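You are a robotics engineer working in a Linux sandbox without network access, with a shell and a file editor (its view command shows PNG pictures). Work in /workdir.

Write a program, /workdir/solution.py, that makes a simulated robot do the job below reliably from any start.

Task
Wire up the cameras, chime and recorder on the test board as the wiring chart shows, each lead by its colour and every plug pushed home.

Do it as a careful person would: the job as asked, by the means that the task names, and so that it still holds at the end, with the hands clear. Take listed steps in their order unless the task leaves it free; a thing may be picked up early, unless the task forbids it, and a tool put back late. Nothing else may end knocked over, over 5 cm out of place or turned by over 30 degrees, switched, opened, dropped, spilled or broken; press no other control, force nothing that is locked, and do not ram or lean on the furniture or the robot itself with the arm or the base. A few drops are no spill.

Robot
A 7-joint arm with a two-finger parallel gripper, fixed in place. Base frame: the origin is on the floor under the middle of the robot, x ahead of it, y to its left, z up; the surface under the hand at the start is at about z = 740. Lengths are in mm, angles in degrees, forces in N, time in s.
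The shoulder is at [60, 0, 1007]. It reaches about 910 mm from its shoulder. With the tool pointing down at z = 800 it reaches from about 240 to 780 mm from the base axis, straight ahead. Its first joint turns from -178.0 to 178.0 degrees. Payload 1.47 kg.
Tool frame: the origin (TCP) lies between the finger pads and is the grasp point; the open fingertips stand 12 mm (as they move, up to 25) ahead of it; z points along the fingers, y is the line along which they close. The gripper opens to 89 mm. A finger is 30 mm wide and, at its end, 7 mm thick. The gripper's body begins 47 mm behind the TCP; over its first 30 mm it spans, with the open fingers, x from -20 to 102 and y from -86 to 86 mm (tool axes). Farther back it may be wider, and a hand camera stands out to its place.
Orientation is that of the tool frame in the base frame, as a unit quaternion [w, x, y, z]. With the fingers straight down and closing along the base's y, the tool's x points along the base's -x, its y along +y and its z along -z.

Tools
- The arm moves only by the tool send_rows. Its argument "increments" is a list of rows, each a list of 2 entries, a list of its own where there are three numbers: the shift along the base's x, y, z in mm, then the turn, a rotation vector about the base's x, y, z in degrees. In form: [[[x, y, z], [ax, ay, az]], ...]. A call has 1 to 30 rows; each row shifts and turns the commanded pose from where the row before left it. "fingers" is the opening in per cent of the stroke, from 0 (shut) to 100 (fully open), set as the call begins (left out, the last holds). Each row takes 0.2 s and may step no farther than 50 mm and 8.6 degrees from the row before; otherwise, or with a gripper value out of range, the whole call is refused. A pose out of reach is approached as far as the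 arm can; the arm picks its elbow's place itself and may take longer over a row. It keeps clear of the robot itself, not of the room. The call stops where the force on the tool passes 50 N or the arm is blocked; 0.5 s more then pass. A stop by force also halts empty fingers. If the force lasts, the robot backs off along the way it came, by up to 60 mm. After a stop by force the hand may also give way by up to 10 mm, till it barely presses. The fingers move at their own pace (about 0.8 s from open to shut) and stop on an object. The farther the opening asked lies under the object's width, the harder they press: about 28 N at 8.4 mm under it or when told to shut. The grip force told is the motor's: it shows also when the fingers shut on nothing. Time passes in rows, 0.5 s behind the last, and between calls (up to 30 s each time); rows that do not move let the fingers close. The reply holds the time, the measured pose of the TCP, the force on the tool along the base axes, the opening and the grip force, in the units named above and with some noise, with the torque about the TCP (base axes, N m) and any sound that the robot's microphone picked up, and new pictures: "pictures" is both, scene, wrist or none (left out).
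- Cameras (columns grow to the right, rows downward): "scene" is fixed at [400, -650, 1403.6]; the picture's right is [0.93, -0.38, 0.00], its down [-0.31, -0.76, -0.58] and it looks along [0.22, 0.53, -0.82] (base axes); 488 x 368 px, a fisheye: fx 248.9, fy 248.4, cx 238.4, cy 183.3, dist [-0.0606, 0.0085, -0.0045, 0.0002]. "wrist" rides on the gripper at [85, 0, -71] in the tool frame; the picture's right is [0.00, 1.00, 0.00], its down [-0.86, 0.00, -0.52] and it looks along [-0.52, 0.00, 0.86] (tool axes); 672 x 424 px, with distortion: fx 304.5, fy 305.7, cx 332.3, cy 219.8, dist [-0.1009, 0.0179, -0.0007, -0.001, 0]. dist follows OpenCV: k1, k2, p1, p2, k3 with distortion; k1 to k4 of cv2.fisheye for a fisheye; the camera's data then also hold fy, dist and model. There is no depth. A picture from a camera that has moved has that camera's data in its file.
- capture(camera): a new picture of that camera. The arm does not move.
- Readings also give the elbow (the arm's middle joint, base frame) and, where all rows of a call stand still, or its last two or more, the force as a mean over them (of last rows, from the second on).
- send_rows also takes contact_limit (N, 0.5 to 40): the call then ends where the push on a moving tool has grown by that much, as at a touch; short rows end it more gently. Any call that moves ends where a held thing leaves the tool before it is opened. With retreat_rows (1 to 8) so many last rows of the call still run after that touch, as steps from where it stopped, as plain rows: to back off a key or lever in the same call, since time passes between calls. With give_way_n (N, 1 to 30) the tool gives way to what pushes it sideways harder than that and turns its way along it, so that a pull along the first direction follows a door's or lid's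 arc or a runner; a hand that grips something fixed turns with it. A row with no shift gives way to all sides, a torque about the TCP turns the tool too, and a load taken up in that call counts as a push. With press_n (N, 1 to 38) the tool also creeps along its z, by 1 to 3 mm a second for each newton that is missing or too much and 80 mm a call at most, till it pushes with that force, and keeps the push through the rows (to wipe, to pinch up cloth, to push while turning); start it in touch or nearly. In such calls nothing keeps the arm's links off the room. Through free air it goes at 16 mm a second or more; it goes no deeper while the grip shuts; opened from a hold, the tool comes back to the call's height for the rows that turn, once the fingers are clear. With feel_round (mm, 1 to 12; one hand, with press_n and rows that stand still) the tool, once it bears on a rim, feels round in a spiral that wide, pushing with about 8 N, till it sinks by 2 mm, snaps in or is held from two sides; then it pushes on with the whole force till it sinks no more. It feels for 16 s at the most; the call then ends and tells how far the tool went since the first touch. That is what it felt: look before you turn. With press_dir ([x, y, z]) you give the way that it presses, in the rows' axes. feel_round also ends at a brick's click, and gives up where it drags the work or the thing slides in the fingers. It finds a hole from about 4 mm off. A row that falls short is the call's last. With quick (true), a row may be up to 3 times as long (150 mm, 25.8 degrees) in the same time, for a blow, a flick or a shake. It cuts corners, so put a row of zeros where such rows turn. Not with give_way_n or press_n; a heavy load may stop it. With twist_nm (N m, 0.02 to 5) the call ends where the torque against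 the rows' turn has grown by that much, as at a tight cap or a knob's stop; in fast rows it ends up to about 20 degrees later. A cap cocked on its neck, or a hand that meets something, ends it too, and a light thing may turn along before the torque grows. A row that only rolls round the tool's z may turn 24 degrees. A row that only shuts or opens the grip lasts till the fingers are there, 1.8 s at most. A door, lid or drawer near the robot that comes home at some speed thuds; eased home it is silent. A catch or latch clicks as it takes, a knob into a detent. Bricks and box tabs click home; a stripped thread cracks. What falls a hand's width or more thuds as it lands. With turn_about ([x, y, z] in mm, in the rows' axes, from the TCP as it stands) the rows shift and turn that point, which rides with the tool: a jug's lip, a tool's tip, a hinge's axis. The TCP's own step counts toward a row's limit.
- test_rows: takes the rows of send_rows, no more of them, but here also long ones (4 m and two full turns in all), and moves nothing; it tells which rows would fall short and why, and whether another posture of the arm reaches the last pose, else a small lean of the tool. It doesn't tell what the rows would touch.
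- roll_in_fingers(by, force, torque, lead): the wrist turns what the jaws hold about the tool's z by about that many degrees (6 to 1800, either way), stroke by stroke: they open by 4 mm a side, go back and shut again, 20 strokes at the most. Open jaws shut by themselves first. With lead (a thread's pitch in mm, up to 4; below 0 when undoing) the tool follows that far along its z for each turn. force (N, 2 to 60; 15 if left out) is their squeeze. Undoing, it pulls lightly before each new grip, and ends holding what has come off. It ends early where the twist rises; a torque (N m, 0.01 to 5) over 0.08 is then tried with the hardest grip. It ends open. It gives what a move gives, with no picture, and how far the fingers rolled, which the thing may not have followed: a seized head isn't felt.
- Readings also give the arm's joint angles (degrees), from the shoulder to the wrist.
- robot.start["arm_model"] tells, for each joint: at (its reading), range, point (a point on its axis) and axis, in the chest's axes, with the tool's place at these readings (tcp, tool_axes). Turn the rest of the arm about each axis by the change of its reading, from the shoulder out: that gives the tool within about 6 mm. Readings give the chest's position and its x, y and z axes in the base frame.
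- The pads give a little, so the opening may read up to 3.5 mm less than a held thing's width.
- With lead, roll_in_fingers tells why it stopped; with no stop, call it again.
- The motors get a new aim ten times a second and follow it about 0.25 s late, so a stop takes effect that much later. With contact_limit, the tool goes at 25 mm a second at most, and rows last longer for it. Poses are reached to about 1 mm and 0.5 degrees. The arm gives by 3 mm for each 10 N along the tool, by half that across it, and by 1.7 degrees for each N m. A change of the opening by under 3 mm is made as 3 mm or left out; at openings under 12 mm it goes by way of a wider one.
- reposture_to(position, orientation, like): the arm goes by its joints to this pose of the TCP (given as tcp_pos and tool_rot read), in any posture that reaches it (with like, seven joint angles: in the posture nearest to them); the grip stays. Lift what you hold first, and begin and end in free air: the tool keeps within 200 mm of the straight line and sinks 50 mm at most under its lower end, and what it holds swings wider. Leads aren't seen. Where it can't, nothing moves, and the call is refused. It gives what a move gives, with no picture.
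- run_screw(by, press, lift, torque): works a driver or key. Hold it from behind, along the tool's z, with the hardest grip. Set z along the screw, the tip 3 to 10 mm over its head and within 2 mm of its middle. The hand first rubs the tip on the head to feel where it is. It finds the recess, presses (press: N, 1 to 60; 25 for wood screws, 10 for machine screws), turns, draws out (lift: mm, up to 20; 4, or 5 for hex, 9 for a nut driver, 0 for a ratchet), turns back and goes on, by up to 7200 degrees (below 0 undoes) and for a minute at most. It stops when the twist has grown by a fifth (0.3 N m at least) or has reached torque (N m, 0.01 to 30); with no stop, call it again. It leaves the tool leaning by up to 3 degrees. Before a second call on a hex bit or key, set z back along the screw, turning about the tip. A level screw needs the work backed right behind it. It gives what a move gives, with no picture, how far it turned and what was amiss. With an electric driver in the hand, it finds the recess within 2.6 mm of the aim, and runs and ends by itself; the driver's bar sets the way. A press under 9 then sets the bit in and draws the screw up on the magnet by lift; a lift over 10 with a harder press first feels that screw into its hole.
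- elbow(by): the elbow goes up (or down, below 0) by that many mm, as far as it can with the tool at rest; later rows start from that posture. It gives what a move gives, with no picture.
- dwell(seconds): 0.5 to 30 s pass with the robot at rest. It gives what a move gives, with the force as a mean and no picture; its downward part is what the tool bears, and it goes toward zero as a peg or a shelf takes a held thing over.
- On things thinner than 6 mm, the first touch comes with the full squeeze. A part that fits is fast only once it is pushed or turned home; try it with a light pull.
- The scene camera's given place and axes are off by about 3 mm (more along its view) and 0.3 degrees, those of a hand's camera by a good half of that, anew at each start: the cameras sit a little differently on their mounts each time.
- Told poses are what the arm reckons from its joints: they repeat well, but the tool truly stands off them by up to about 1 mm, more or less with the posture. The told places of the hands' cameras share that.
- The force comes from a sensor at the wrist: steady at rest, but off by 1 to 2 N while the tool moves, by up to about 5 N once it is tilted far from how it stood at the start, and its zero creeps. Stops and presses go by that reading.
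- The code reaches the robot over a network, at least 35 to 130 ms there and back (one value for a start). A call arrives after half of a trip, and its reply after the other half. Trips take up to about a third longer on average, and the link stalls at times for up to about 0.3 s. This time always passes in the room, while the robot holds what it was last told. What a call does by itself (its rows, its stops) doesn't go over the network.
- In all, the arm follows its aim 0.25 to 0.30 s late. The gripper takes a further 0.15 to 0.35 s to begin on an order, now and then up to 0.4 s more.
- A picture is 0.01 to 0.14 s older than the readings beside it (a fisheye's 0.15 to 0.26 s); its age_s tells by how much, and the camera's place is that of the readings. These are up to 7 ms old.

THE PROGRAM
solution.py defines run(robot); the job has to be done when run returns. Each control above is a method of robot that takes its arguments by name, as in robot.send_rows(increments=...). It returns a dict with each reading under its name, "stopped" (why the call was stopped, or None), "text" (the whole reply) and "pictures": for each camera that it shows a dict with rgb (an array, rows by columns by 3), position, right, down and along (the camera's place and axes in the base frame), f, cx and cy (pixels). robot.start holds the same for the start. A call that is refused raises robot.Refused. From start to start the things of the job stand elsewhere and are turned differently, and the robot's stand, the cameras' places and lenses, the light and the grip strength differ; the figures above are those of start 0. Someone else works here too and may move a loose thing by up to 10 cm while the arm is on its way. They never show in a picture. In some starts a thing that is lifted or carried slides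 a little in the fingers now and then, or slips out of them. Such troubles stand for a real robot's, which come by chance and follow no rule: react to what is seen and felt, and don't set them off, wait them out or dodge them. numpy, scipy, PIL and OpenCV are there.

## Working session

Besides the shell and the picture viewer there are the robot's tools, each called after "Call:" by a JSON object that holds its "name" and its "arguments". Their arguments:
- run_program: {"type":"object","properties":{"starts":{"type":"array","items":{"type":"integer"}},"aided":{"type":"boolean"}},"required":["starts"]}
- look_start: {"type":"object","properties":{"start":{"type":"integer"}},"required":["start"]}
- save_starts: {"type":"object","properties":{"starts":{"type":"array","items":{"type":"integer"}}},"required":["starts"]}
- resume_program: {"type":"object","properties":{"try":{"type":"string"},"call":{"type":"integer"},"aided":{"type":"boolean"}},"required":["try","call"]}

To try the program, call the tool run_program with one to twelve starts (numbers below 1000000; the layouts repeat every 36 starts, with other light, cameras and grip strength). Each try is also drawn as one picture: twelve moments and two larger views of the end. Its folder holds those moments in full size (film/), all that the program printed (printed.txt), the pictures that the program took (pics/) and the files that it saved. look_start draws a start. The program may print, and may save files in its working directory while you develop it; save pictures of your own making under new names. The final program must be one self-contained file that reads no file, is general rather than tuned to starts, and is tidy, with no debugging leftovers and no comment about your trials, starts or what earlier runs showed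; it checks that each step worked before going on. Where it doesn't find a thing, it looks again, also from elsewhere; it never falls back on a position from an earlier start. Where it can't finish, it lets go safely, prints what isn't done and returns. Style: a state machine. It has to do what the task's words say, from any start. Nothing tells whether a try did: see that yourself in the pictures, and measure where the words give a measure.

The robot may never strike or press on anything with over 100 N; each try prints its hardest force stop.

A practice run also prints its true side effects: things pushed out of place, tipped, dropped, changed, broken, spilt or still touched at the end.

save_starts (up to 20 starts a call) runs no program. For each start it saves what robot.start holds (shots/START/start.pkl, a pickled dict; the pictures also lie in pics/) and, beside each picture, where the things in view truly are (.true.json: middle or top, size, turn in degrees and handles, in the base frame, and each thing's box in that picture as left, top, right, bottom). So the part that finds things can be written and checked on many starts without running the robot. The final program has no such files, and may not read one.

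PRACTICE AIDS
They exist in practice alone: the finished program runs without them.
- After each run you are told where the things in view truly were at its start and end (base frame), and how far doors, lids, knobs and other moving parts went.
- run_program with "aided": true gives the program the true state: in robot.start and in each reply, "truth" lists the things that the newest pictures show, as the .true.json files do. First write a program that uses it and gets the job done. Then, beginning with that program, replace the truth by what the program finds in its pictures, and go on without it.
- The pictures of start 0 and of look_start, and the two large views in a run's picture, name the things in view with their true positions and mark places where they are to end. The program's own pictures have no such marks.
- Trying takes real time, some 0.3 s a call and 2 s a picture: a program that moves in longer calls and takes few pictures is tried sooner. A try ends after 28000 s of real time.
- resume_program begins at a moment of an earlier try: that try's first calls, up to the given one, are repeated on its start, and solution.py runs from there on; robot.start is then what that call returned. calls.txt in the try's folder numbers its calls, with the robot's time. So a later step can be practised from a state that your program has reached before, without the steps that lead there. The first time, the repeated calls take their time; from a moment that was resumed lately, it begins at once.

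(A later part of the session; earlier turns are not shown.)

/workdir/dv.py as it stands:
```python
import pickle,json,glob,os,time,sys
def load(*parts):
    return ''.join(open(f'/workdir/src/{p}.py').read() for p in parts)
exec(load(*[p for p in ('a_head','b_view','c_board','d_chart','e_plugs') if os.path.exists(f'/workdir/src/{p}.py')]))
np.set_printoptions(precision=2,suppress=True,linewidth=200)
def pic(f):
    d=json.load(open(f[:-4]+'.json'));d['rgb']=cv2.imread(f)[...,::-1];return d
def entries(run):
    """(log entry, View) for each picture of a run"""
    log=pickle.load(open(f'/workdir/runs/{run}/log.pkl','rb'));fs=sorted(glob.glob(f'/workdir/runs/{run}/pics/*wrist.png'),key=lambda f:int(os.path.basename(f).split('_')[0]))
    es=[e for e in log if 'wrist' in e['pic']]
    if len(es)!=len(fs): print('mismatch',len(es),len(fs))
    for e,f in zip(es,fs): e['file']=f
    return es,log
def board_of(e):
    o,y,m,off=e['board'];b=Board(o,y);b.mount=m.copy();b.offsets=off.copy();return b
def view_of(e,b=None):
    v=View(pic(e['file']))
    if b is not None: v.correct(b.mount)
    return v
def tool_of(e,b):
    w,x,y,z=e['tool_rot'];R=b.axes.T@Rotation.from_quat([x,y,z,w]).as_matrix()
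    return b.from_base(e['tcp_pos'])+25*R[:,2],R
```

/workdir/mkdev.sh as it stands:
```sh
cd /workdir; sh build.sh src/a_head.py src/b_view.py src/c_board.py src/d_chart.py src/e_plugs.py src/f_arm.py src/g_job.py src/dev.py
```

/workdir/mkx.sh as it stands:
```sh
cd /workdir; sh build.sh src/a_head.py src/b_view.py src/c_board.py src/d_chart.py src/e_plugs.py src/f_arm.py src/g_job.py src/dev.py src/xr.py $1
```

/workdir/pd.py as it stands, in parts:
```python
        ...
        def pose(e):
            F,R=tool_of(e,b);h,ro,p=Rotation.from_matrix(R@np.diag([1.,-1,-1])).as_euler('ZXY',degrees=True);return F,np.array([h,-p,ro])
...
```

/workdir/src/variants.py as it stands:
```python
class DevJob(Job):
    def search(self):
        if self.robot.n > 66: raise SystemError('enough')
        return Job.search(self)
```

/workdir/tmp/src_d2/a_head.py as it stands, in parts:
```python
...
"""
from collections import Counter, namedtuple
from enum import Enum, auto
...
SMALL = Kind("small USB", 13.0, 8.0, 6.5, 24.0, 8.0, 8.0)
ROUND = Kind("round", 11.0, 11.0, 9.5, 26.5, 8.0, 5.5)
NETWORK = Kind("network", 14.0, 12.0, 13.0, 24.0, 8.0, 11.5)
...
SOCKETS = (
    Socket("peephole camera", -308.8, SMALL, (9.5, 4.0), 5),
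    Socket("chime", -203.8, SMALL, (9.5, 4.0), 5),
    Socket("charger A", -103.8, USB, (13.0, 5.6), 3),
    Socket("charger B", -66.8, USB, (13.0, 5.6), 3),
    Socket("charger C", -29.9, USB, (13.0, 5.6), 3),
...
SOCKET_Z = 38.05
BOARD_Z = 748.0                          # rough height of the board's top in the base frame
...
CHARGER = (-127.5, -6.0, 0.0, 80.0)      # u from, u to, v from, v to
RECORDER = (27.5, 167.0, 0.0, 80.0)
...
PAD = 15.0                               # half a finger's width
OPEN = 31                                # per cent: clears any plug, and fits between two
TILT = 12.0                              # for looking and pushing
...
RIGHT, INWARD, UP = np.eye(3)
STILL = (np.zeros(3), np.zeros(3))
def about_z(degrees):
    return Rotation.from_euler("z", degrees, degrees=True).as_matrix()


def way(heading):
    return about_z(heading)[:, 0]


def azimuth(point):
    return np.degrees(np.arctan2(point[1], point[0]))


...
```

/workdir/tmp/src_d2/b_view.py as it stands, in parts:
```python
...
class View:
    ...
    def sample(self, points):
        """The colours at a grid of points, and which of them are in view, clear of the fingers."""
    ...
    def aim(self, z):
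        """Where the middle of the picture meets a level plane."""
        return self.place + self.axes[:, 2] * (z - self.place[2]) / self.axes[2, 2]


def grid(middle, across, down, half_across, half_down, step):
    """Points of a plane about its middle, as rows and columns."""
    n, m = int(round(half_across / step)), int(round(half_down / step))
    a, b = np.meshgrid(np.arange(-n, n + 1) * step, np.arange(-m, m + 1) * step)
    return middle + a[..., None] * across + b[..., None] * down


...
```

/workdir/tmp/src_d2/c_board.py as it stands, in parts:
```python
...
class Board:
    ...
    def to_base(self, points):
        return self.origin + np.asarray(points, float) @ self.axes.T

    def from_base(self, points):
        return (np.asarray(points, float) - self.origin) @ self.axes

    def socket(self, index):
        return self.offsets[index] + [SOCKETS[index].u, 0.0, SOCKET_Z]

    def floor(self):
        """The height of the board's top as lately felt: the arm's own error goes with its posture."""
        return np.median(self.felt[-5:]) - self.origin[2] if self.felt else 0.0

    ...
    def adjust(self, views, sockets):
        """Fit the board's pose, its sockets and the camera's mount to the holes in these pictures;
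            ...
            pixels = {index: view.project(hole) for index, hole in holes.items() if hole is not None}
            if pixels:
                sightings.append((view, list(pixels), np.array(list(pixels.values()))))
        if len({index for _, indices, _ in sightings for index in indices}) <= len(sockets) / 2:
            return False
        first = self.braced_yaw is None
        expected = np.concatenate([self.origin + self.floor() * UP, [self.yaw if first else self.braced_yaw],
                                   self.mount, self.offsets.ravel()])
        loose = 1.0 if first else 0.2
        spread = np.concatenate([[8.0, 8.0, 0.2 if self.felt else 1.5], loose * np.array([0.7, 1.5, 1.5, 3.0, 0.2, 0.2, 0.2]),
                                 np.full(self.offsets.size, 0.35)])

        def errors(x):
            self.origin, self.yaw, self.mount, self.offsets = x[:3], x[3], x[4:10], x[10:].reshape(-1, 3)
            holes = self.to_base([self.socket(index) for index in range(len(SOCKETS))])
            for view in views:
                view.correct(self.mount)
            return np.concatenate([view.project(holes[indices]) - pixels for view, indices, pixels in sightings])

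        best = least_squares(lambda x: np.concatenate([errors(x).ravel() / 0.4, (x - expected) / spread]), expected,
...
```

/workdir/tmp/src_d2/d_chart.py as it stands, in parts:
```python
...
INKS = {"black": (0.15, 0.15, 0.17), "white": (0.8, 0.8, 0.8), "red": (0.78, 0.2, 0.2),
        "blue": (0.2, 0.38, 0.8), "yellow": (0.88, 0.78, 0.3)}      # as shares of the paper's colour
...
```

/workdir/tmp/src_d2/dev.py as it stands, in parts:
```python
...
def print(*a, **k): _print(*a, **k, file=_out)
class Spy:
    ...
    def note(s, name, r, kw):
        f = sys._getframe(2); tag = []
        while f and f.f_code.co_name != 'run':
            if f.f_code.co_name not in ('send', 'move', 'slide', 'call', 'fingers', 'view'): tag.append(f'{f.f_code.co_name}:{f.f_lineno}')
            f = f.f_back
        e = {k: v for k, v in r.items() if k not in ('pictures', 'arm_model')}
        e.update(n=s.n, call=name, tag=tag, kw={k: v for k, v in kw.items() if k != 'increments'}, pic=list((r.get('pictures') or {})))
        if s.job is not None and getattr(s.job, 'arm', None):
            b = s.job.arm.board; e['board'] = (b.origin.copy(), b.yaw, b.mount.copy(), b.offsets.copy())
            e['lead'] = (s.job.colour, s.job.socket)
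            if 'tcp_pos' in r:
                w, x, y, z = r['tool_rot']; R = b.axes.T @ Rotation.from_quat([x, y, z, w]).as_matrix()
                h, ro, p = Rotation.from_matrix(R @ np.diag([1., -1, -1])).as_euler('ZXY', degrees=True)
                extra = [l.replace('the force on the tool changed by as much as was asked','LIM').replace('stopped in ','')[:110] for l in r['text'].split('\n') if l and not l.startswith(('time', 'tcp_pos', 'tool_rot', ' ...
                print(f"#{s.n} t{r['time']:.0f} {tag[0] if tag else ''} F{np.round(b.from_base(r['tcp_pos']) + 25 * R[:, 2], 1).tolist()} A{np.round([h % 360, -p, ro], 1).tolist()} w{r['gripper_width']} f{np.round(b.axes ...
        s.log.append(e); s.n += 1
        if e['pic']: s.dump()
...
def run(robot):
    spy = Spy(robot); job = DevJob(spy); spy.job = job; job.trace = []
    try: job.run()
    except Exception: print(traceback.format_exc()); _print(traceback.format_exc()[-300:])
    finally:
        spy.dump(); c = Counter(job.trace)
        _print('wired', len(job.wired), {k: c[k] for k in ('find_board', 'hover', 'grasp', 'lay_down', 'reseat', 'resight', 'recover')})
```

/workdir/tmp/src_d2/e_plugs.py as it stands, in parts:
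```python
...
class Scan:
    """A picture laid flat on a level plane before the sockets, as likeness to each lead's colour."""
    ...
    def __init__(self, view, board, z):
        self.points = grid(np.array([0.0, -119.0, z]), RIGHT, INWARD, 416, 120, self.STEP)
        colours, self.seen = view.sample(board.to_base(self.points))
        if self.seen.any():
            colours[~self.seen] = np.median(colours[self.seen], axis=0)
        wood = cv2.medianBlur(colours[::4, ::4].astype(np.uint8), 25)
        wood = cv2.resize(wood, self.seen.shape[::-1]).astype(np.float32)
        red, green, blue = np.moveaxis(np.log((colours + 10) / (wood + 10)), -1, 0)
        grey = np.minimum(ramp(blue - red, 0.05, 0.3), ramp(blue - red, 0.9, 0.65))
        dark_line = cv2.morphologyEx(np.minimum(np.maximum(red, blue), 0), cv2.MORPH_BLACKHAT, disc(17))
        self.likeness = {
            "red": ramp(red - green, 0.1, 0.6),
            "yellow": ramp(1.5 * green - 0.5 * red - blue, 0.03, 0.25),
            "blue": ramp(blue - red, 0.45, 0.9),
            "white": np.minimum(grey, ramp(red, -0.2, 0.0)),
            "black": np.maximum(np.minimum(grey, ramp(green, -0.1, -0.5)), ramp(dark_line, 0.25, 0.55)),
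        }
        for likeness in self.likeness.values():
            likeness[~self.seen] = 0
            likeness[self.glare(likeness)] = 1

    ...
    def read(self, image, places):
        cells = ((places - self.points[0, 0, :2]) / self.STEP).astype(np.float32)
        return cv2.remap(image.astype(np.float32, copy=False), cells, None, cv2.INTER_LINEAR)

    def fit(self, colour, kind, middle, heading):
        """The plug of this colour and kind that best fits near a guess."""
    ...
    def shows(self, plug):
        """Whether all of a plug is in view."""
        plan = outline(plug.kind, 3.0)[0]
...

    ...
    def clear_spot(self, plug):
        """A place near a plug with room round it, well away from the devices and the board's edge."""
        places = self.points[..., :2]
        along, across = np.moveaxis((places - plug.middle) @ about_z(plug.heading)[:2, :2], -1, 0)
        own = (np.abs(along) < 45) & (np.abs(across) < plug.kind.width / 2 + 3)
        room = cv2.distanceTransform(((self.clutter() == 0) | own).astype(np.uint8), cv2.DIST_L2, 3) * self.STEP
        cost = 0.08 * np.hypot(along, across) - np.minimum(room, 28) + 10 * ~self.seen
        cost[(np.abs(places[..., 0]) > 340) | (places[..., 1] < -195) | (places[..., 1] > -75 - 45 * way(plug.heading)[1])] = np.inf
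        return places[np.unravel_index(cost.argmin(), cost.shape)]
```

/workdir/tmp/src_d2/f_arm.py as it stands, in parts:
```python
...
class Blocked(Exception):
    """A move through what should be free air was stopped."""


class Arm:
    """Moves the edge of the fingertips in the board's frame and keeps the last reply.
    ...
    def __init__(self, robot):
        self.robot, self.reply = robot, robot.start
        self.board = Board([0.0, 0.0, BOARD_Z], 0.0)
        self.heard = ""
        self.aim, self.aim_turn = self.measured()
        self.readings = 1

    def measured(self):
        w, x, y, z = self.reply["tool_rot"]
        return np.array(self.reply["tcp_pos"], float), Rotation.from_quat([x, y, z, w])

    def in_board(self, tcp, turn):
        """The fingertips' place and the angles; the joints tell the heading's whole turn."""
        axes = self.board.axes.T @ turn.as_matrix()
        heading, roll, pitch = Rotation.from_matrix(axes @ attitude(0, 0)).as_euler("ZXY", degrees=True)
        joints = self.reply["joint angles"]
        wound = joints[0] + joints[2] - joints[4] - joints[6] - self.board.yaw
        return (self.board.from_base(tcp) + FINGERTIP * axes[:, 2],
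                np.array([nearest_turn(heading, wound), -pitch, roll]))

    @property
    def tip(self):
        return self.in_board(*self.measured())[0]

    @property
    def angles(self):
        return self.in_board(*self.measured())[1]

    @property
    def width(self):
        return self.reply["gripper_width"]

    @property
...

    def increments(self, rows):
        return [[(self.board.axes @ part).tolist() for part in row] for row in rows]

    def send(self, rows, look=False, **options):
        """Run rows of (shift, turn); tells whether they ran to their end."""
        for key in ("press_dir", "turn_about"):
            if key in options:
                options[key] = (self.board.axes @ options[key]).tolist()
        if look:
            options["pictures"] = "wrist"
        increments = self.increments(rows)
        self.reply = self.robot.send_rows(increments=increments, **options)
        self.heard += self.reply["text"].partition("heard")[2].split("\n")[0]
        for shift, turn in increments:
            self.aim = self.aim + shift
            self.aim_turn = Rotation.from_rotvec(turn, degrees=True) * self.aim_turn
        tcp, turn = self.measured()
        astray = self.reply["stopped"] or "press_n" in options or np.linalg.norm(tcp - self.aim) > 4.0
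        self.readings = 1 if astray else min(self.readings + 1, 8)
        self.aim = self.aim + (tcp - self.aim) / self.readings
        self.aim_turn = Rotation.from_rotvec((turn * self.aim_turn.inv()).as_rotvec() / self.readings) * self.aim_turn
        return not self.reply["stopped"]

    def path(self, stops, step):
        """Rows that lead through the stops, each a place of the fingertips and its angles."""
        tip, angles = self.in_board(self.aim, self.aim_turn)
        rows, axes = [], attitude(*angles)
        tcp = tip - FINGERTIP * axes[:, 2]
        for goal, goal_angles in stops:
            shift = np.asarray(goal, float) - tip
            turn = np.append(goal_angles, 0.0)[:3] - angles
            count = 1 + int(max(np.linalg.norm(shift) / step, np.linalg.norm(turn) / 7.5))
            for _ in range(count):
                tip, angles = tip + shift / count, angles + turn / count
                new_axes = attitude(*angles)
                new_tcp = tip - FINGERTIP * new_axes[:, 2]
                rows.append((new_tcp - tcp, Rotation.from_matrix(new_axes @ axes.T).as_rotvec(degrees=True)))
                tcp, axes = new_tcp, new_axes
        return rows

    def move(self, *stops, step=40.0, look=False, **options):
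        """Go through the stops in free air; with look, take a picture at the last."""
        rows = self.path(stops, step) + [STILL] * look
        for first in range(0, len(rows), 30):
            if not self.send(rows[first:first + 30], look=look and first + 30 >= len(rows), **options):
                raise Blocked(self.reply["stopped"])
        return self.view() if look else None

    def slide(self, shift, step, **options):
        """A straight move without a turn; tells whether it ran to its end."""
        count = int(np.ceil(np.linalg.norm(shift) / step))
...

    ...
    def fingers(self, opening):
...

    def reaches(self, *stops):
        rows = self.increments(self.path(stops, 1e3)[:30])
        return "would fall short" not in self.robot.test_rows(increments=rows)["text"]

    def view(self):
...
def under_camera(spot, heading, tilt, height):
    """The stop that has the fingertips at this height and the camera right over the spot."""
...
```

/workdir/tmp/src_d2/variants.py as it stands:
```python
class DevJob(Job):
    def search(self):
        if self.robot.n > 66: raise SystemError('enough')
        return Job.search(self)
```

```bash
cd /workdir; cat > t39.py <<'E'
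"""long pushes of a batch: details"""
import sys,glob
from dv import *
for d in sorted(glob.glob(f'/workdir/runs/{sys.argv[1]}_*'),key=lambda d:int(d.split('start')[-1])):
    log=pickle.load(open(d+'/log.pkl','rb'));seq=[];prev=None
    for e in log:
        tags=[t.split(':')[0] for t in e['tag']]
        if 'tcp_pos' not in e or 'board' not in e: continue
        b=board_of(e);F,R=tool_of(e,b);s=e['lead'][1]
        if 'push' in tags:
            if not seq: F0=prevF
            t=np.degrees(np.arcsin(R[1,2]))
            seq.append(f"{e['kw'].get('press_n')}{'F' if 'feel_round' in e['kw'] else ''}{'*' if 'snap' in e['text'] else ''}[{F[0]-F0[0]:.1f},{F[1]-F0[1]-3-SOCKETS[s].kind.nose:.1f},{F[2]-F0[2]:.1f};{t:.0f}]")
        else:
            if len(seq)>int(sys.argv[2]): print(os.path.basename(d)[4:],'s',ps,' '.join(x for x in seq if not x.startswith('1[')))
            seq=[];prevF=F
        ps=s
E
python t39.py 021 5
```

```text
start0 s 6 10[-0.2,-6.8,0.1;2] 16[-0.2,-6.1,0.1;3] 20[-0.1,-5.1,0.1;3] 23[-0.1,-4.6,0.2;3] 26[-0.2,-3.9,0.1;3]
start0 s 6 20F[-0.9,-4.1,1.6;2] 10[-0.8,-4.2,1.6;2] 16[-0.8,-3.7,1.3;3] 20*[-1.0,0.7,0.7;3]
start3 s 9 10[0.3,-5.2,-0.2;12] 16[0.3,-3.6,0.2;11] 20[0.4,-3.0,0.2;12] 23[0.1,-2.8,0.0;11] 26*[0.2,2.0,0.1;12]
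start22 s 4 10[-0.0,-5.2,0.5;2] 16[-0.1,-4.6,0.6;2] 20[-0.3,-3.8,0.5;3] 23*[-0.3,0.3,0.5;3]
start32 s 2 10[-0.8,-4.9,0.2;3] 16[-1.0,-4.3,0.3;2] 20[-0.9,-3.6,0.3;3] 23*[-0.8,0.8,0.3;2]
```

```bash
cd /workdir; python - <<'E'
import re
def sub(f, a, b):
    s = open(f).read()
    assert s.count(a) == 1, (f, a, s.count(a))
    open(f, 'w').write(s.replace(a, b))

# ---- board
sub('src/c_board.py', '''        loose = 1.0 if first else 0.2
        spread = np.concatenate([[8.0, 8.0, 0.2 if self.felt else 1.5], loose * np.array([0.7, 1.5, 1.5, 3.0, 0.2, 0.2, 0.2]),
                                 np.full(self.offsets.size, 0.35)])
''', '''        yaw_and_mount = np.array([0.7, 1.5, 1.5, 3.0, 0.2, 0.2, 0.2]) * (1.0 if first else 0.2)
        spread = np.concatenate([[8, 8, 0.2 if self.felt else 1.5], yaw_and_mount, np.full(self.offsets.size, 0.35)])
''')

# ---- scan
sub('src/e_plugs.py', '''        self.points = grid(np.array([0.0, -119.0, z]), RIGHT, INWARD, 416, 120, self.STEP)
        colours, self.seen = view.sample(board.to_base(self.points))
        if self.seen.any():
            colours[~self.seen] = np.median(colours[self.seen], axis=0)
''', '''        self.points = grid(np.array([0.0, -108.0, z]), RIGHT, INWARD, 416, 132, self.STEP)
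        colours, self.seen = view.sample(board.to_base(self.points))
        blank = ~self.seen | (self.points[..., 1] > 1.0)
        if not blank.all():
            colours[blank] = np.median(colours[~blank], axis=0)
''')
sub('src/e_plugs.py', "            likeness[~self.seen] = 0\n", "            likeness[blank] = 0\n")
sub('src/e_plugs.py', '''        cost[(np.abs(places[..., 0]) > 340) | (places[..., 1] < -195) | (places[..., 1] > -75 - 45 * way(plug.heading)[1])] = np.inf
''', '''        u, v = np.moveaxis(places, -1, 0)
        cost[(np.abs(u) > 340) | (v < -195) | (v > -75 - 45 * way(plug.heading)[1])] = np.inf
''')

# ---- arm
sub('src/f_arm.py', '''    """A move through what should be free air was stopped."""''', '''    """A move through what should be free air was stopped, or fell short."""''')
sub('src/f_arm.py', '''    def path(self, stops, step):''', '''    def path(self, stops, step, turn_step=7.5):''')
sub('src/f_arm.py', "np.linalg.norm(turn) / 7.5))", "np.linalg.norm(turn) / turn_step))")
sub('src/f_arm.py', '''        """Go through the stops in free air; with look, take a picture at the last."""
        rows = self.path(stops, step) + [STILL] * look
        for first in range(0, len(rows), 30):
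            if not self.send(rows[first:first + 30], look=look and first + 30 >= len(rows), **options):
                raise Blocked(self.reply["stopped"])
        return self.view() if look else None
''', '''        """Go through the stops in free air; with look, take a picture at the last, or as near it as may be."""
        rows = self.path(stops, step) + [STILL] * look
        for first in range(0, len(rows), 30):
            if not self.send(rows[first:first + 30], look=look and first + 30 >= len(rows), **options):
                raise Blocked(self.reply["stopped"])
            if "out of reach" in self.reply["text"]:
                break
        if look:
            return self.view()
        if np.linalg.norm(self.tip - stops[-1][0]) > 6.0:
            raise Blocked("out of reach")
        return None
''')
sub('src/f_arm.py', '''        rows = self.increments(self.path(stops, 1e3)[:30])
        return "would fall short" not in self.robot.test_rows(increments=rows)["text"]
''', '''        rows = self.increments(self.path(stops, 1e3, turn_step=30))
        return "would fall short" not in self.robot.test_rows(increments=rows)["text"]

    def wound_up(self):
        """Whether the elbow has drifted so far aside that a joint may soon meet its end."""
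        joints = self.reply["joint angles"]
        return abs(joints[2]) > 50 or abs(joints[4]) > 75

    def unwind(self):
        """Keep the tool's pose, with the heading away from the robot, and bring the elbow back on top."""
        tcp = self.reply["tcp_pos"]
        self.reply = self.robot.reposture_to(position=tcp, orientation=self.reply["tool_rot"],
                                             like=[float(azimuth(tcp)), 0, 0, 110, 0, 50, 0])
        self.settle()
''')
sub('src/f_arm.py', '''        self.heard = ""
        self.aim, self.aim_turn = self.measured()
        self.readings = 1
''', '''        self.heard = ""
        self.settle()

    def settle(self):
        """Take the last reading as the commanded pose."""
        self.aim, self.aim_turn = self.measured()
        self.readings = 1
''')
E
cat > src/g_job.py <<'E'
# ---------------------------------------------------------------- the job

class State(Enum):
    FIND_BOARD = auto()
    BRACE = auto()
    READ_CHART = auto()
    SURVEY = auto()
    SEARCH = auto()
    HOVER = auto()
    GRASP = auto()
    NUDGE = auto()
    INSERT = auto()
    CHECK = auto()
    RESEAT = auto()
    LAY_DOWN = auto()
    RESIGHT = auto()
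    RECOVER = auto()
    INSPECT = auto()
    FINISH = auto()
    DONE = auto()


MOST_VISITS = {State.FIND_BOARD: 6, State.INSPECT: 5, State.RECOVER: 24}     # without a further plug home
MOST_GRASPS = 6                          # for one socket, in one round
MOST_SWEEPS = 3                          # for one lead, since it was last taken
MOST_HOVERS = 6                          # for one lead, since it was last taken or swept for
PUSHES = ((10, 0), (16, 0), (20, 0), (23, 0), (23, 4), (23, -4))     # N, and degrees of rocking
HARD_PUSHES = ((26, 0), (23, 8), (23, -8))
SLIGHT = (SMALL, ROUND)                  # these turn in the fingers under a hard push or in a shallow hold
GIVE = 0.3                               # mm that the hand gives way for each N from the side
CABLE = 4.6                              # fingertips this high pass over a cable on the board
HOME_GAP = 1.8                           # a plug that stands out farther than this is not home
REST = ([0, -140, 260], (90, TILT))      # clear of everything

Hold = namedtuple("Hold", "tilt behind above")      # the fingertips, from the front and underside of a plug's body


def hold_at(tilt):
    """The pads end just short of the body's front, and their rear corners touch the board."""
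    return Hold(tilt, 2.5 + PAD * np.cos(np.radians(tilt)), PAD * np.sin(np.radians(tilt)))


def least_tilt(place, heading):
    """The tilt that keeps the camera off the devices with the fingers down on the board at this place."""
    u, v = (place[:2] + grid(np.array([65.0, 0.0]), *np.eye(2), 40, 45, 5) @ about_z(heading)[:2, :2].T).T
    return 19 if ((v > -5) & ((u < CHARGER[0] - 25) | (u > RECORDER[1] + 15))).any() else 3


class Job:
    """Each state is the method of its name, which returns the next state."""

    def __init__(self, robot):
        self.robot, self.arm = robot, Arm(robot)
        self.board = self.arm.board
        self.surveyed = False                # the sockets' places are known
        self.confirmed = False               # and were looked at after the last grasp
        self.wiring = None                   # the lead's colour for each socket
        self.wired = set()                   # sockets whose plug is home
        self.snapped = set()                 # sockets whose plug was heard to go home
        self.loose = {colour: [] for colour in INKS}     # plugs last seen lying on the board
        self.grasps, self.reseats = Counter(), Counter()     # by socket
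        self.sweeps, self.hovers = Counter(), Counter()      # by colour
        self.second_round = False
        self.colour = self.plug = self.scan = None       # the lead in work, its plug, the look at that
        self.socket = self.hold = self.gap = None
        self.gripping = False

    def run(self):
        state, visits, most_wired = State.FIND_BOARD, Counter(), 0
        while state is not State.DONE:
            if len(self.wired) > most_wired:
                visits, most_wired = Counter(), len(self.wired)
            visits[state] += 1
            if visits[state] > MOST_VISITS.get(state, np.inf):
                state = State.FINISH
            try:
                state = getattr(self, state.name.lower())()
            except (Blocked, self.robot.Refused) as trouble:
                print(f"Stopped in {state.name}: {trouble}")
                state = State.DONE if state is State.FINISH else State.RECOVER
        if self.empty():
            print("Not done: no plug is home in", ", ".join(SOCKETS[index].name for index in self.empty()))
        else:
            print("All ten plugs are home.")

    def empty(self):
        return [index for index in range(len(SOCKETS)) if index not in self.wired]

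    def nearest_empty(self, u):
        return min((SOCKETS[index].u for index in self.empty()), key=lambda place: abs(place - u))

    def wanted(self, colour):
        """The sockets that still wait for a plug of this lead."""
        return [index for index in self.empty() if self.wiring[index] == colour and self.grasps[index] < MOST_GRASPS]

    def holding(self):
        return self.gripping and self.arm.width > 6.0

    def holding_squarely(self):
        return self.gripping and abs(self.arm.width - SOCKETS[self.socket].kind.width) < 1.6

    def let_go(self):
        self.gripping = False
        self.arm.fingers(OPEN)

    def go_to_rest(self):
        arm = self.arm
        arm.move((np.append(arm.tip[:2], max(arm.tip[2], 90)), arm.angles), REST)

    def mind_elbow(self):
        """The elbow drifts as the hand goes to and fro: set it right before it hampers the work."""
        if self.arm.wound_up():
            self.go_to_rest()
            with suppress(self.robot.Refused):
                self.arm.unwind()

    # ------------------------------------------------------------ the board and the chart

    def look_over(self):
        """Look at the board from above its middle and take its pose from that."""
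        found = find_board(self.arm.move(under_camera([0, -70], 90, 31, 350), look=True))
        if found:
            self.board.place(*found)
        return bool(found)

    def find_board(self):
        """Look down from high up, where the board was or the camera points, and then to both sides."""
        arm, board = self.arm, self.board
        self.surveyed = False
        bearing = azimuth(board.origin if board.origin[:2].any() else arm.view().aim(BOARD_Z))
        for turn in (0, 35, -35, 18, -18, 65, -65):
            place = board.from_base(470 * way(bearing + turn) + (BOARD_Z + 380) * UP)
            found = find_board(arm.move((place, (bearing + turn - board.yaw, 36)), look=True, fingers=0))
            if found:
                board.place(*found)
                if self.look_over():
                    return State.BRACE
        return State.FINISH

    def brace(self):
        """The board lies loose and would slide under a plug's push: ease it back till it bears
        on the chart's stand, at its middle and toward both ends."""
        arm, board, angles = self.arm, self.board, (90, TILT)
        self.mind_elbow()
        for push, near in enumerate((-30, 230, -200)):
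            u = self.nearest_empty(near)
            arm.move(([u, -45, 70], angles), ([u, -35, 20], angles), step=25, fingers=0)
            arm.slide(120 * INWARD, 4.01, contact_limit=22)
            for force in (16, 24, 30):
                arm.press(force, PAD, [STILL] * 4)
            face = arm.tip[1] + PAD
            arm.move((arm.tip - 30 * INWARD, angles), (arm.tip + [0, -45, 55], angles))
            if push == 0:
                board.origin = board.to_base(face * INWARD)
        return State.READ_CHART if self.look_over() else State.FIND_BOARD

    def read_chart(self):
        for stop in (([30, -130, 260], (180, 28, -38)), ([60, -150, 250], (180, 28, -38)),
                     ([10, -170, 280], (180, 31, -40))):
            if self.wiring is None:
                self.wiring = read_chart(self.arm.move(stop, look=True, fingers=0), self.board)
        return State.SURVEY if self.wiring else State.FIND_BOARD

    def feel_floor(self, u):
        """Touch the board's top close before the devices, while no lead hangs there yet."""
        arm, angles = self.arm, (90, TILT)
        if self.hold is None:
            arm.move(([u, -45, 70], angles), ([u, -45, 14], angles), step=25, fingers=OPEN)
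            if not arm.slide(-22 * UP, 2, contact_limit=3):
                self.board.felt.append(self.board.origin[2] + arm.tip[2] - hold_at(TILT).above)
            arm.move(([u, -60, 70], angles))

    def survey(self):
        """Sight the sockets' holes from both sides, which also tells how the camera sits."""
        views = []
        self.mind_elbow()
        self.arm.move(([-205, -120, 150], (90, TILT)))
        for heading, stands in ((0, (-205, 35, 245)), (180, (235, 20, -225))):
            self.feel_floor(stands[0])
            views += [self.arm.move(([u, -120, 70], (heading, TILT)), look=True, fingers=OPEN) for u in stands]
        self.surveyed = self.confirmed = self.board.adjust(views, self.empty())
        self.loose = {colour: [] for colour in INKS}
        return State.SEARCH if self.surveyed else State.FIND_BOARD

    def resight(self):
        """After a mishap, make sure that the sockets are still where they were."""
        u, misses = self.nearest_empty(self.arm.tip[0]), []
        self.mind_elbow()
        for shift, heading in ((60, 180), (-60, 0)):
            view = self.arm.move(([np.clip(u + shift, -270, 290), -120, 70], (heading, TILT)), look=True, fingers=OPEN)
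            misses += [miss for miss in self.board.misses(view, self.empty()) if miss < np.inf]
        self.confirmed = bool(misses) and np.median(misses) < 2.0
        return State.SEARCH if self.confirmed else State.FIND_BOARD

    # ------------------------------------------------------------ finding a plug

    def note_plugs(self, view, colours):
        """Bring the list of loose plugs up to date with a picture; after each vain sweep a poorer
        likeness will do."""
        scan, camera = Scan(view, self.board, 5.0), self.board.from_base(view.place)
        seats = [self.board.socket(index) - 13 * INWARD for index in self.wired]
        taken = [(camera + (seat - camera) * (camera[2] - 5.0) / (camera[2] - seat[2]))[:2] for seat in seats]
        for colour in colours:
            found = [plug for plug in scan.plugs(colour, {SOCKETS[index].kind for index in self.wanted(colour)})
                     if plug.score > 0.76 - 0.04 * self.sweeps[colour] and scan.shows(plug)
                     and all(np.linalg.norm(plug.middle - place) > 18 for place in taken)]
            self.loose[colour] = found + [plug for plug in self.loose[colour] if not scan.shows(plug)]
        return scan

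    def forget(self, plug):
        self.loose[self.colour] = [other for other in self.loose[self.colour] if other is not plug]

    def sweep(self, colours, attempt):
        """Look along the whole board for the plugs of these leads, from other places at each attempt."""
        stops = [(-330, 180), (-200, 180), (-70, 180), (100, 0), (230, 0), (345, 0)]
        shift, v = ((0, -125), (35, -85), (70, -150))[attempt]
        for u, heading in stops if self.arm.tip[0] < 0 else stops[::-1]:
            stop = under_camera([u - np.sign(u) * shift, v], heading, TILT, 170 - shift)
            self.note_plugs(self.arm.move(stop, look=True), colours)

    def choose(self, colours):
        """The plug to take next.  A lead is finished before another is begun, the power leads come
        first, and plugs near the devices go before those that their cables would come to lie on."""
        plugs = [(colour, plug) for colour in colours for plug in self.loose[colour]]
        return max(plugs, key=lambda pair: (pair[1] is self.plug, pair[0] == self.colour, pair[1].score > 0.78,
                                            pair[1].kind is not NETWORK, pair[1].middle[1]))

    def search(self):
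        """Pick the next plug; look for a lead first if none of its plugs is known."""
        self.mind_elbow()
        if self.hovers[self.colour] >= MOST_HOVERS:
            self.loose[self.colour], self.hovers[self.colour] = [], 0
        colours = [colour for colour in INKS
                   if self.wanted(colour) and (self.loose[colour] or self.sweeps[colour] < MOST_SWEEPS)]
        unseen = [colour for colour in colours if not self.loose[colour]]
        if not colours:
            return State.INSPECT
        if unseen:
            self.sweep(colours, max(self.sweeps[colour] for colour in unseen))
            self.sweeps.update(unseen)
            return State.SEARCH
        self.colour, self.plug = self.choose(colours)
        return State.HOVER

    def hover(self):
        """Look at the plug from right above it; the holes in the picture show if the board stayed."""
        guess = self.plug
        self.hovers[self.colour] += 1
        tip, angles = under_camera(np.minimum(guess.middle, [np.inf, -25]), np.clip(guess.heading, 0, 180), TILT, 60)
        tip[1] = min(tip[1], -55)
        view = self.arm.move((tip, angles), look=True, fingers=OPEN)
        if not self.confirmed and min(self.board.misses(view, self.empty()), default=0) > 3.0:
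            return State.RESIGHT
        self.forget(guess)
        self.scan = self.note_plugs(view, [self.colour])
        for plug in self.loose[self.colour]:
            sockets = [index for index in self.wanted(self.colour) if SOCKETS[index].kind is plug.kind]
            if sockets and np.linalg.norm(plug.middle - guess.middle) < 14 and self.scan.shows(plug):
                self.forget(plug)
                self.plug, self.socket = plug, sockets[0]
                return State.GRASP
        return State.SEARCH

    # ------------------------------------------------------------ taking a plug

    def seat(self, hold):
        """Where the fingertips are when the plug that they hold is home."""
        u, v, _ = self.board.socket(self.socket)
        height = self.board.floor() + SOCKET_Z - SOCKETS[self.socket].kind.height / 2
        return np.array([u, v - hold.behind, height + hold.above])

    def tip_at(self, plug, hold):
        """Where the fingertips are when they hold a plug that lies on the board."""
        middle = np.append(plug.middle, self.board.floor() + hold.above)
        return middle + (plug.kind.body / 2 - hold.behind) * way(plug.heading)

    def best_hold(self, least, plug=None, socket=True):
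        """The most upright hold, which has the most of the pads on the plug, that the arm can bring
        to a lying plug and to the socket."""
        for tilt in range(max(least, SOCKETS[self.socket].tilt if socket else 0), 23):
            hold, stops = hold_at(tilt), []
            if plug:
                stops.append((self.tip_at(plug, hold) + 70 * UP, (plug.heading, tilt)))
            if socket:
                stops.append((self.seat(hold) + 10 * INWARD, (90, tilt)))
            if self.arm.reaches(*stops):
                break
        return hold

    def rise(self):
        self.arm.move((np.append(self.arm.tip[:2], 50), self.arm.angles), step=25)

    def grasp(self):
        """Set the fingers down on the board beside the plug, so that its height in them is known.
        Where a cable lies there they stay above it, and a plug that is ill held is only moved."""
        arm, board, plug = self.arm, self.board, self.plug
        self.grasps[self.socket] += 1
        self.sweeps[self.colour] = self.hovers[self.colour] = 0
        self.confirmed = False
        least = least_tilt(plug.middle, plug.heading)
        hold = self.best_hold(least, plug)
        crowded = self.scan.crowded(plug)
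        needs_depth = plug.kind in SLIGHT or hold.tilt > TILT
        if crowded and needs_depth:
            hold = self.best_hold(least, plug, socket=False)
        tip, angles = self.tip_at(plug, hold), (plug.heading, hold.tilt)
        arm.move((np.append(tip[:2], 55), angles))
        arm.move((tip + 15 * UP, angles), step=5, contact_limit=6)
        touched = not arm.slide((CABLE - 15 if crowded else -27) * UP, 2, contact_limit=3)
        high = arm.tip[2] - tip[2]
        if high > CABLE + 2:
            self.rise()
            return State.NUDGE
        if touched and abs(high) < 1.9:
            board.felt.append(board.origin[2] + arm.tip[2] - hold.above)
        elif high > 0:
            if touched:
                arm.slide(1.0 * UP, 1)
            hold = hold._replace(above=arm.tip[2] - board.floor())
        self.hold, self.gripping = hold, True
        arm.fingers(0)
        if self.holding():
            arm.move((arm.tip + [0, min(0, -45 - plug.middle[1]), 3], angles), (arm.tip + 45 * UP, angles), step=15)
        if not self.holding():
            return State.RECOVER
        return State.INSERT if self.holding_squarely() and not (high > 1.9 and needs_depth) else State.LAY_DOWN

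    def nudge(self):
        """Push a plug back by its nose, out from beside whatever keeps the fingers off the board."""
        arm, plug = self.arm, self.plug
        ahead = way(plug.heading)
        front = np.append(plug.middle, self.board.floor() + 7) + (plug.kind.body / 2 + plug.kind.nose + PAD + 6) * ahead
        angles = (plug.heading, max(least_tilt(front, plug.heading), TILT))
        self.loose[self.colour].append(plug)
        if front[1] < -30 and arm.reaches((front + 50 * UP, angles)):
            arm.move((front + 45 * UP, angles), (front + 15 * UP, angles), step=25, fingers=0)
            if arm.slide(-15 * UP, 2, contact_limit=3):
                arm.slide(-45 * ahead, 4, contact_limit=5)
            self.rise()
        return State.SEARCH

    def lay_down(self):
        """Put the held plug on a clear patch of the board, to take it anew."""
        arm = self.arm
        self.plug = self.plug._replace(middle=self.scan.clear_spot(self.plug))
        tip, angles = self.tip_at(self.plug, self.hold), (self.plug.heading, self.hold.tilt)
        arm.move((tip + 42 * UP, angles), (tip + 22 * UP, angles), step=20)
        arm.slide(-30 * UP, 2, contact_limit=3)
        self.let_go()
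        self.rise()
        self.loose[self.colour].append(self.plug)
        return State.RESIGHT

    # ------------------------------------------------------------ plugging in

    def push(self, feel):
        """Press the plug into its socket, harder step by step and then rocking it, and each time give
        way to what pushed it aside or tipped it.  Tells whether it snapped home."""
        arm, kind = self.arm, SOCKETS[self.socket].kind
        ahead, home, unloaded = self.hold.behind + kind.nose, self.seat(self.hold)[1], arm.force

        def press(force, rock):
            shift = np.clip(GIVE * (arm.force - unloaded) * [1, 0, 1], -2.5, 2.5)
            turn = (self.hold.tilt + rock - arm.angles[1]) * RIGHT
            count = max(2, int(np.linalg.norm(turn) / 3))
            arm.press(force, ahead, [(shift / count, turn / count)] * count + [STILL] * 3)

        arm.heard = ""
        if feel:
            arm.press(20, ahead, [STILL] * 3, feel_round=4)
        rock = 0
        for force, next_rock in PUSHES + (() if kind in SLIGHT else HARD_PUSHES):
            missed = force > 16 and arm.tip[1] < home - kind.nose + 1.0
            slipped = arm.tip[1] > home + 2.5 or not self.holding_squarely()
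            if "snap" in arm.heard or missed or slipped:
                break
            rock = next_rock
            press(force, rock)
        press(1, rock)
        press(1, rock)
        if "snap" in arm.heard:
            self.snapped.add(self.socket)
        return self.socket in self.snapped

    def insert(self):
        """Aim the plug at its socket; if it doesn't go home, draw back and feel for the hole."""
        arm, seat, angles = self.arm, self.seat(self.hold), (90, self.hold.tilt)
        before = seat - (SOCKETS[self.socket].kind.nose + 3) * INWARD
        arm.move(([seat[0], -100, seat[2] + 10], angles), step=25)
        for feel in (False, True):
            if not self.holding_squarely():
                break
            arm.move((before - 9 * INWARD, angles), (before, angles), step=5, contact_limit=8)
            if self.push(feel):
                self.let_go()
                return State.CHECK
            slipped = arm.tip[1] > seat[1]
            arm.slide((before[1] - 12 - arm.tip[1]) * INWARD, 5)
            if slipped:
                break
        return State.RECOVER

    def standing_out(self, view, index):
        """How far the plug in a socket stands out from home, or None if none is seen in it."""
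        kind = SOCKETS[index].kind
        home = self.board.socket(index)[:2] - [0, kind.body / 2]
        plug = Scan(view, self.board, SOCKET_Z).fit(self.wiring[index], kind, home, 90)
        aside, gap = home - plug.middle
        return gap if plug.score > 0.62 and abs(aside) < 4 and abs(plug.heading - 90) < 8 and gap < kind.nose else None

    def hole_open(self):
        """Whether the socket's hole shows from before it."""
        u = SOCKETS[self.socket].u
        side = np.sign(u)
        view = self.arm.move(([u - 60 * side, -120, 70], (90 - 90 * side, TILT)), look=True)
        return min(self.board.misses(view, [self.socket]), default=0) < np.inf

    def check(self):
        """With the hand off the plug, see from above that it sits against the device.  One that
        doesn't show there is home if it snapped and still fills the hole."""
        arm, u = self.arm, SOCKETS[self.socket].u
        if arm.tip[2] < 55:
            arm.move((arm.tip + [0, -5, 40], arm.angles))
        for shift in (0, -15, 15):
            self.gap = self.standing_out(arm.move(under_camera([u + shift, -22], 90, TILT, 75), look=True), self.socket)
            if self.gap is not None:
                break
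        if self.socket in self.snapped and not self.hole_open() if self.gap is None else self.gap < HOME_GAP:
            self.wired.add(self.socket)
            return State.SEARCH
        self.wired.discard(self.socket)
        self.snapped.discard(self.socket)
        return State.RESEAT if self.gap is not None and self.reseats[self.socket] < 3 else State.RESIGHT

    def reseat(self):
        """Take hold of a plug that stands out of its socket and push it in."""
        arm = self.arm
        self.reseats[self.socket] += 1
        self.hold = self.best_hold(3)
        tip, angles = self.seat(self.hold) - self.gap * INWARD, (90, self.hold.tilt)
        arm.move((tip + 35 * UP, angles), fingers=OPEN)
        arm.move((tip, angles), step=5, contact_limit=4)
        arm.fingers(0)
        self.gripping = True
        self.push(feel=False)
        self.let_go()
        return State.CHECK

    def recover(self):
        """Draw back from whatever stopped the hand."""
        arm = self.arm
        if not self.holding():
            self.let_go()
        if arm.tip[1] > -50 and 15 < arm.tip[2] < 130:
            arm.slide(-25 * INWARD, 8)
        if arm.tip[2] < 60:
            arm.slide((61 - arm.tip[2]) * UP, 10)
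        if self.holding():
            return State.LAY_DOWN
        if not self.empty():
            return State.INSPECT
        return State.RESIGHT if self.surveyed else State.FIND_BOARD

    # ------------------------------------------------------------ the end

    def inspect(self):
        """Look along the sockets once more, as later work may have tugged at a lead; then give the
        leads that were left a second round."""
        stands = np.array([278, 120, -50, -255])
        for stand in stands:
            view = self.arm.move(under_camera([stand, -22], 90, TILT, 75), look=True)
            for index in sorted(self.wired):
                if stands[np.abs(stands - SOCKETS[index].u).argmin()] == stand:
                    gap = self.standing_out(view, index)
                    if gap is None or gap > HOME_GAP:
                        self.socket = index
                        return State.CHECK
        if self.second_round or not self.empty():
            return State.FINISH
        self.second_round = True
        self.grasps.clear()
        self.sweeps.clear()
        return State.FIND_BOARD

    def finish(self):
        """Leave nothing in the fingers and take the hand well clear."""
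        if self.holding():
            with suppress(Blocked):
                self.lay_down()
        self.let_go()
        if self.arm.tip[2] < 250:
            self.go_to_rest()
        return State.DONE


E
sed -i 's/^from collections import Counter, namedtuple/from collections import Counter, namedtuple\nfrom contextlib import suppress/' src/a_head.py; grep -n "guess_board" src/*.py | head; awk 'length>120{print FILENAME": "FNR": "length}' src/[a-h]_*.py
```

```text
src/c_board.py:102:def guess_board(view):
src/c_board.py:122:    score, origin, yaw = guess_board(view)
```

```bash
cd /workdir; python - <<'E'
def sub(f, a, b):
    s = open(f).read()
    assert s.count(a) == 1, (f, a, s.count(a))
    open(f, 'w').write(s.replace(a, b))
g='src/g_job.py'
sub(g, '''            arm.move((arm.tip + [0, min(0, -45 - plug.middle[1]), 3], angles), (arm.tip + 45 * UP, angles), step=15)
''', '''            clear = arm.tip + min(0.0, -50 - plug.middle[1]) * INWARD        # of plugs that stand out above
            arm.move((clear + 5 * UP, angles), (clear + 45 * UP, angles), step=15)
''')
sub(g, '''        if self.socket in self.snapped and not self.hole_open() if self.gap is None else self.gap < HOME_GAP:
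            self.wired.add''', '''        if self.gap is None:
            home = self.socket in self.snapped and not self.hole_open()
        else:
            home = self.gap < HOME_GAP
        if home:
            self.wired.add''')
sub(g, '''        if not self.empty():
            return State.INSPECT
''', '''        if self.socket in self.snapped - self.wired:
            return State.CHECK
        if not self.empty():
            return State.INSPECT
''')
sub(g, "self.board.floor() + 7) + (plug.kind.body / 2 + plug.kind.nose + PAD + 6) * ahead",
       "self.board.floor() + 8) + (plug.kind.body / 2 + plug.kind.nose + PAD + 6) * ahead")
f='src/f_arm.py'
sub(f, '''        astray = self.reply["stopped"] or "press_n" in options or np.linalg.norm(tcp - self.aim) > 4.0
''', '''        astray = self.reply["stopped"] or self.short or "press_n" in options or np.linalg.norm(tcp - self.aim) > 4.0
''')
sub(f, '''            if "out of reach" in self.reply["text"]:
                break''', '''            if self.short:
                break''')
sub(f, '''    def increments(self, rows):''', '''    @property
    def short(self):
        return "out of reach" in self.reply["text"]

    def increments(self, rows):''')
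d='src/dev.py'
sub(d, "j{np.round(r['joint angles'][3:]).astype(int).tolist()}", "j{np.round(r['joint angles']).astype(int).tolist()}")
sub(d, "'resight', 'recover')})", "'resight', 'recover', 'nudge')}, 'unwind', sum(e['call'] == 'reposture_to' for e in spy.log), 'short', sum('out of reach' in e['text'] for e in spy.log if e['call'] == 'send_rows'))")
sub(d, "{k: c[k] for k in ('find_board', 'hover', 'grasp', 'lay_down', 'reseat', 'resight', 'recover', 'nudge')}", "{k: c[k] for k in ('find_board', 'hover', 'grasp', 'lay_down', 'reseat', 'resight', 'recover', 'nudge') if c[k]}")
E
rm -f src/variants.py; sh mkdev.sh; python -m pyflakes solution.py 2>/dev/null | head; cat t33.py | head -30; time python t33.py black,white,red,blue,yellow '021_start10' 2>&1 | tail -12
```

```text
# regression of plug finding on hover pictures: t33.py [colour]
from t19 import *
def job(run):
    es,log=entries(run);A=[]
    for e in es:
        if 'board' not in e or not e['tag'] or not e['tag'][0].startswith('hover'): continue
        if e['lead'][0] in COLS: A+=check(e,[e['lead'][0]])
    return A
COLS=sys.argv[1].split(',')
if __name__=='__main__':
    from multiprocessing import Pool
    runs=[os.path.basename(d) for p in sys.argv[2:] for d in sorted(glob.glob(f'runs/{p}'))]
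    A=sum(Pool(2).map(job,runs),[])
    summ([r for r in A if r[2]!='false' and r[8]<20],'hover near');summ([r for r in A if r[2]!='false' and r[8]>=20 and r[9]>.97],'hover far')
    print('low');
    for r in sorted([r for r in A if r[2]!='false' and r[9]>.97 and r[8]<70],key=lambda r:r[3])[:8]: print(r[:3],np.round(r[3:9],2),r[-1][13:])
    print('false')
    for r in sorted([r for r in A if r[2]=='false' and r[6]<-30],key=lambda r:-r[3])[:6]: print(r[:2],np.round(r[3:8],2),r[-1][13:])
    print('along')
    for r in sorted([r for r in A if r[2]=='hit' and r[9]>.9 and r[8]<20],key=lambda r:-abs(r[5]))[:4]: print(r[:3],np.round(r[3:10],2),r[-1][13:])
false
('black', 'small USB') [   0.68    0.   -271.17  -79.34    1.12] /021_start10/pics/054_wrist.png
('black', 'small USB') [   0.67    0.   -252.81 -114.26   -0.02] /021_start10/pics/077_wrist.png
('red', 'round') [  0.66   0.    22.94 -83.88 -43.73] /021_start10/pics/115_wrist.png
('red', 'round') [   0.66    0.    -23.45 -157.21    2.85] /021_start10/pics/115_wrist.png
('red', 'round') [   0.64    0.    -22.82 -117.6     3.74] /021_start10/pics/097_wrist.png
('red', 'round') [   0.64    0.    -23.64 -156.95    1.26] /021_start10/pics/097_wrist.png
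along
('white', 'small USB', 'hit') [ 0.93  1.   -0.82  0.29  0.31  0.79  1.  ] /021_start10/pics/154_wrist.png
('white', 'USB', 'hit') [ 0.93  1.   -0.73  0.24 -0.35  2.49  1.  ] /021_start10/pics/134_wrist.png
('yellow', 'network', 'hit') [ 0.89  1.   -0.58  0.35 -0.05  2.1   1.  ] /021_start10/pics/212_wrist.png
('black', 'small USB', 'hit') [ 0.95  1.   -0.39  0.65 -0.67 18.99  1.  ] /021_start10/pics/075_wrist.png
real	0m30.230s
user	0m30.140s
sys	0m0.841s
```

```bash
cd /workdir; sed -i 's/0.76 - 0.04 \* self.sweeps/0.76 - 0.03 * self.sweeps/' src/g_job.py; sh mkdev.sh
```

```text
(no output)
```

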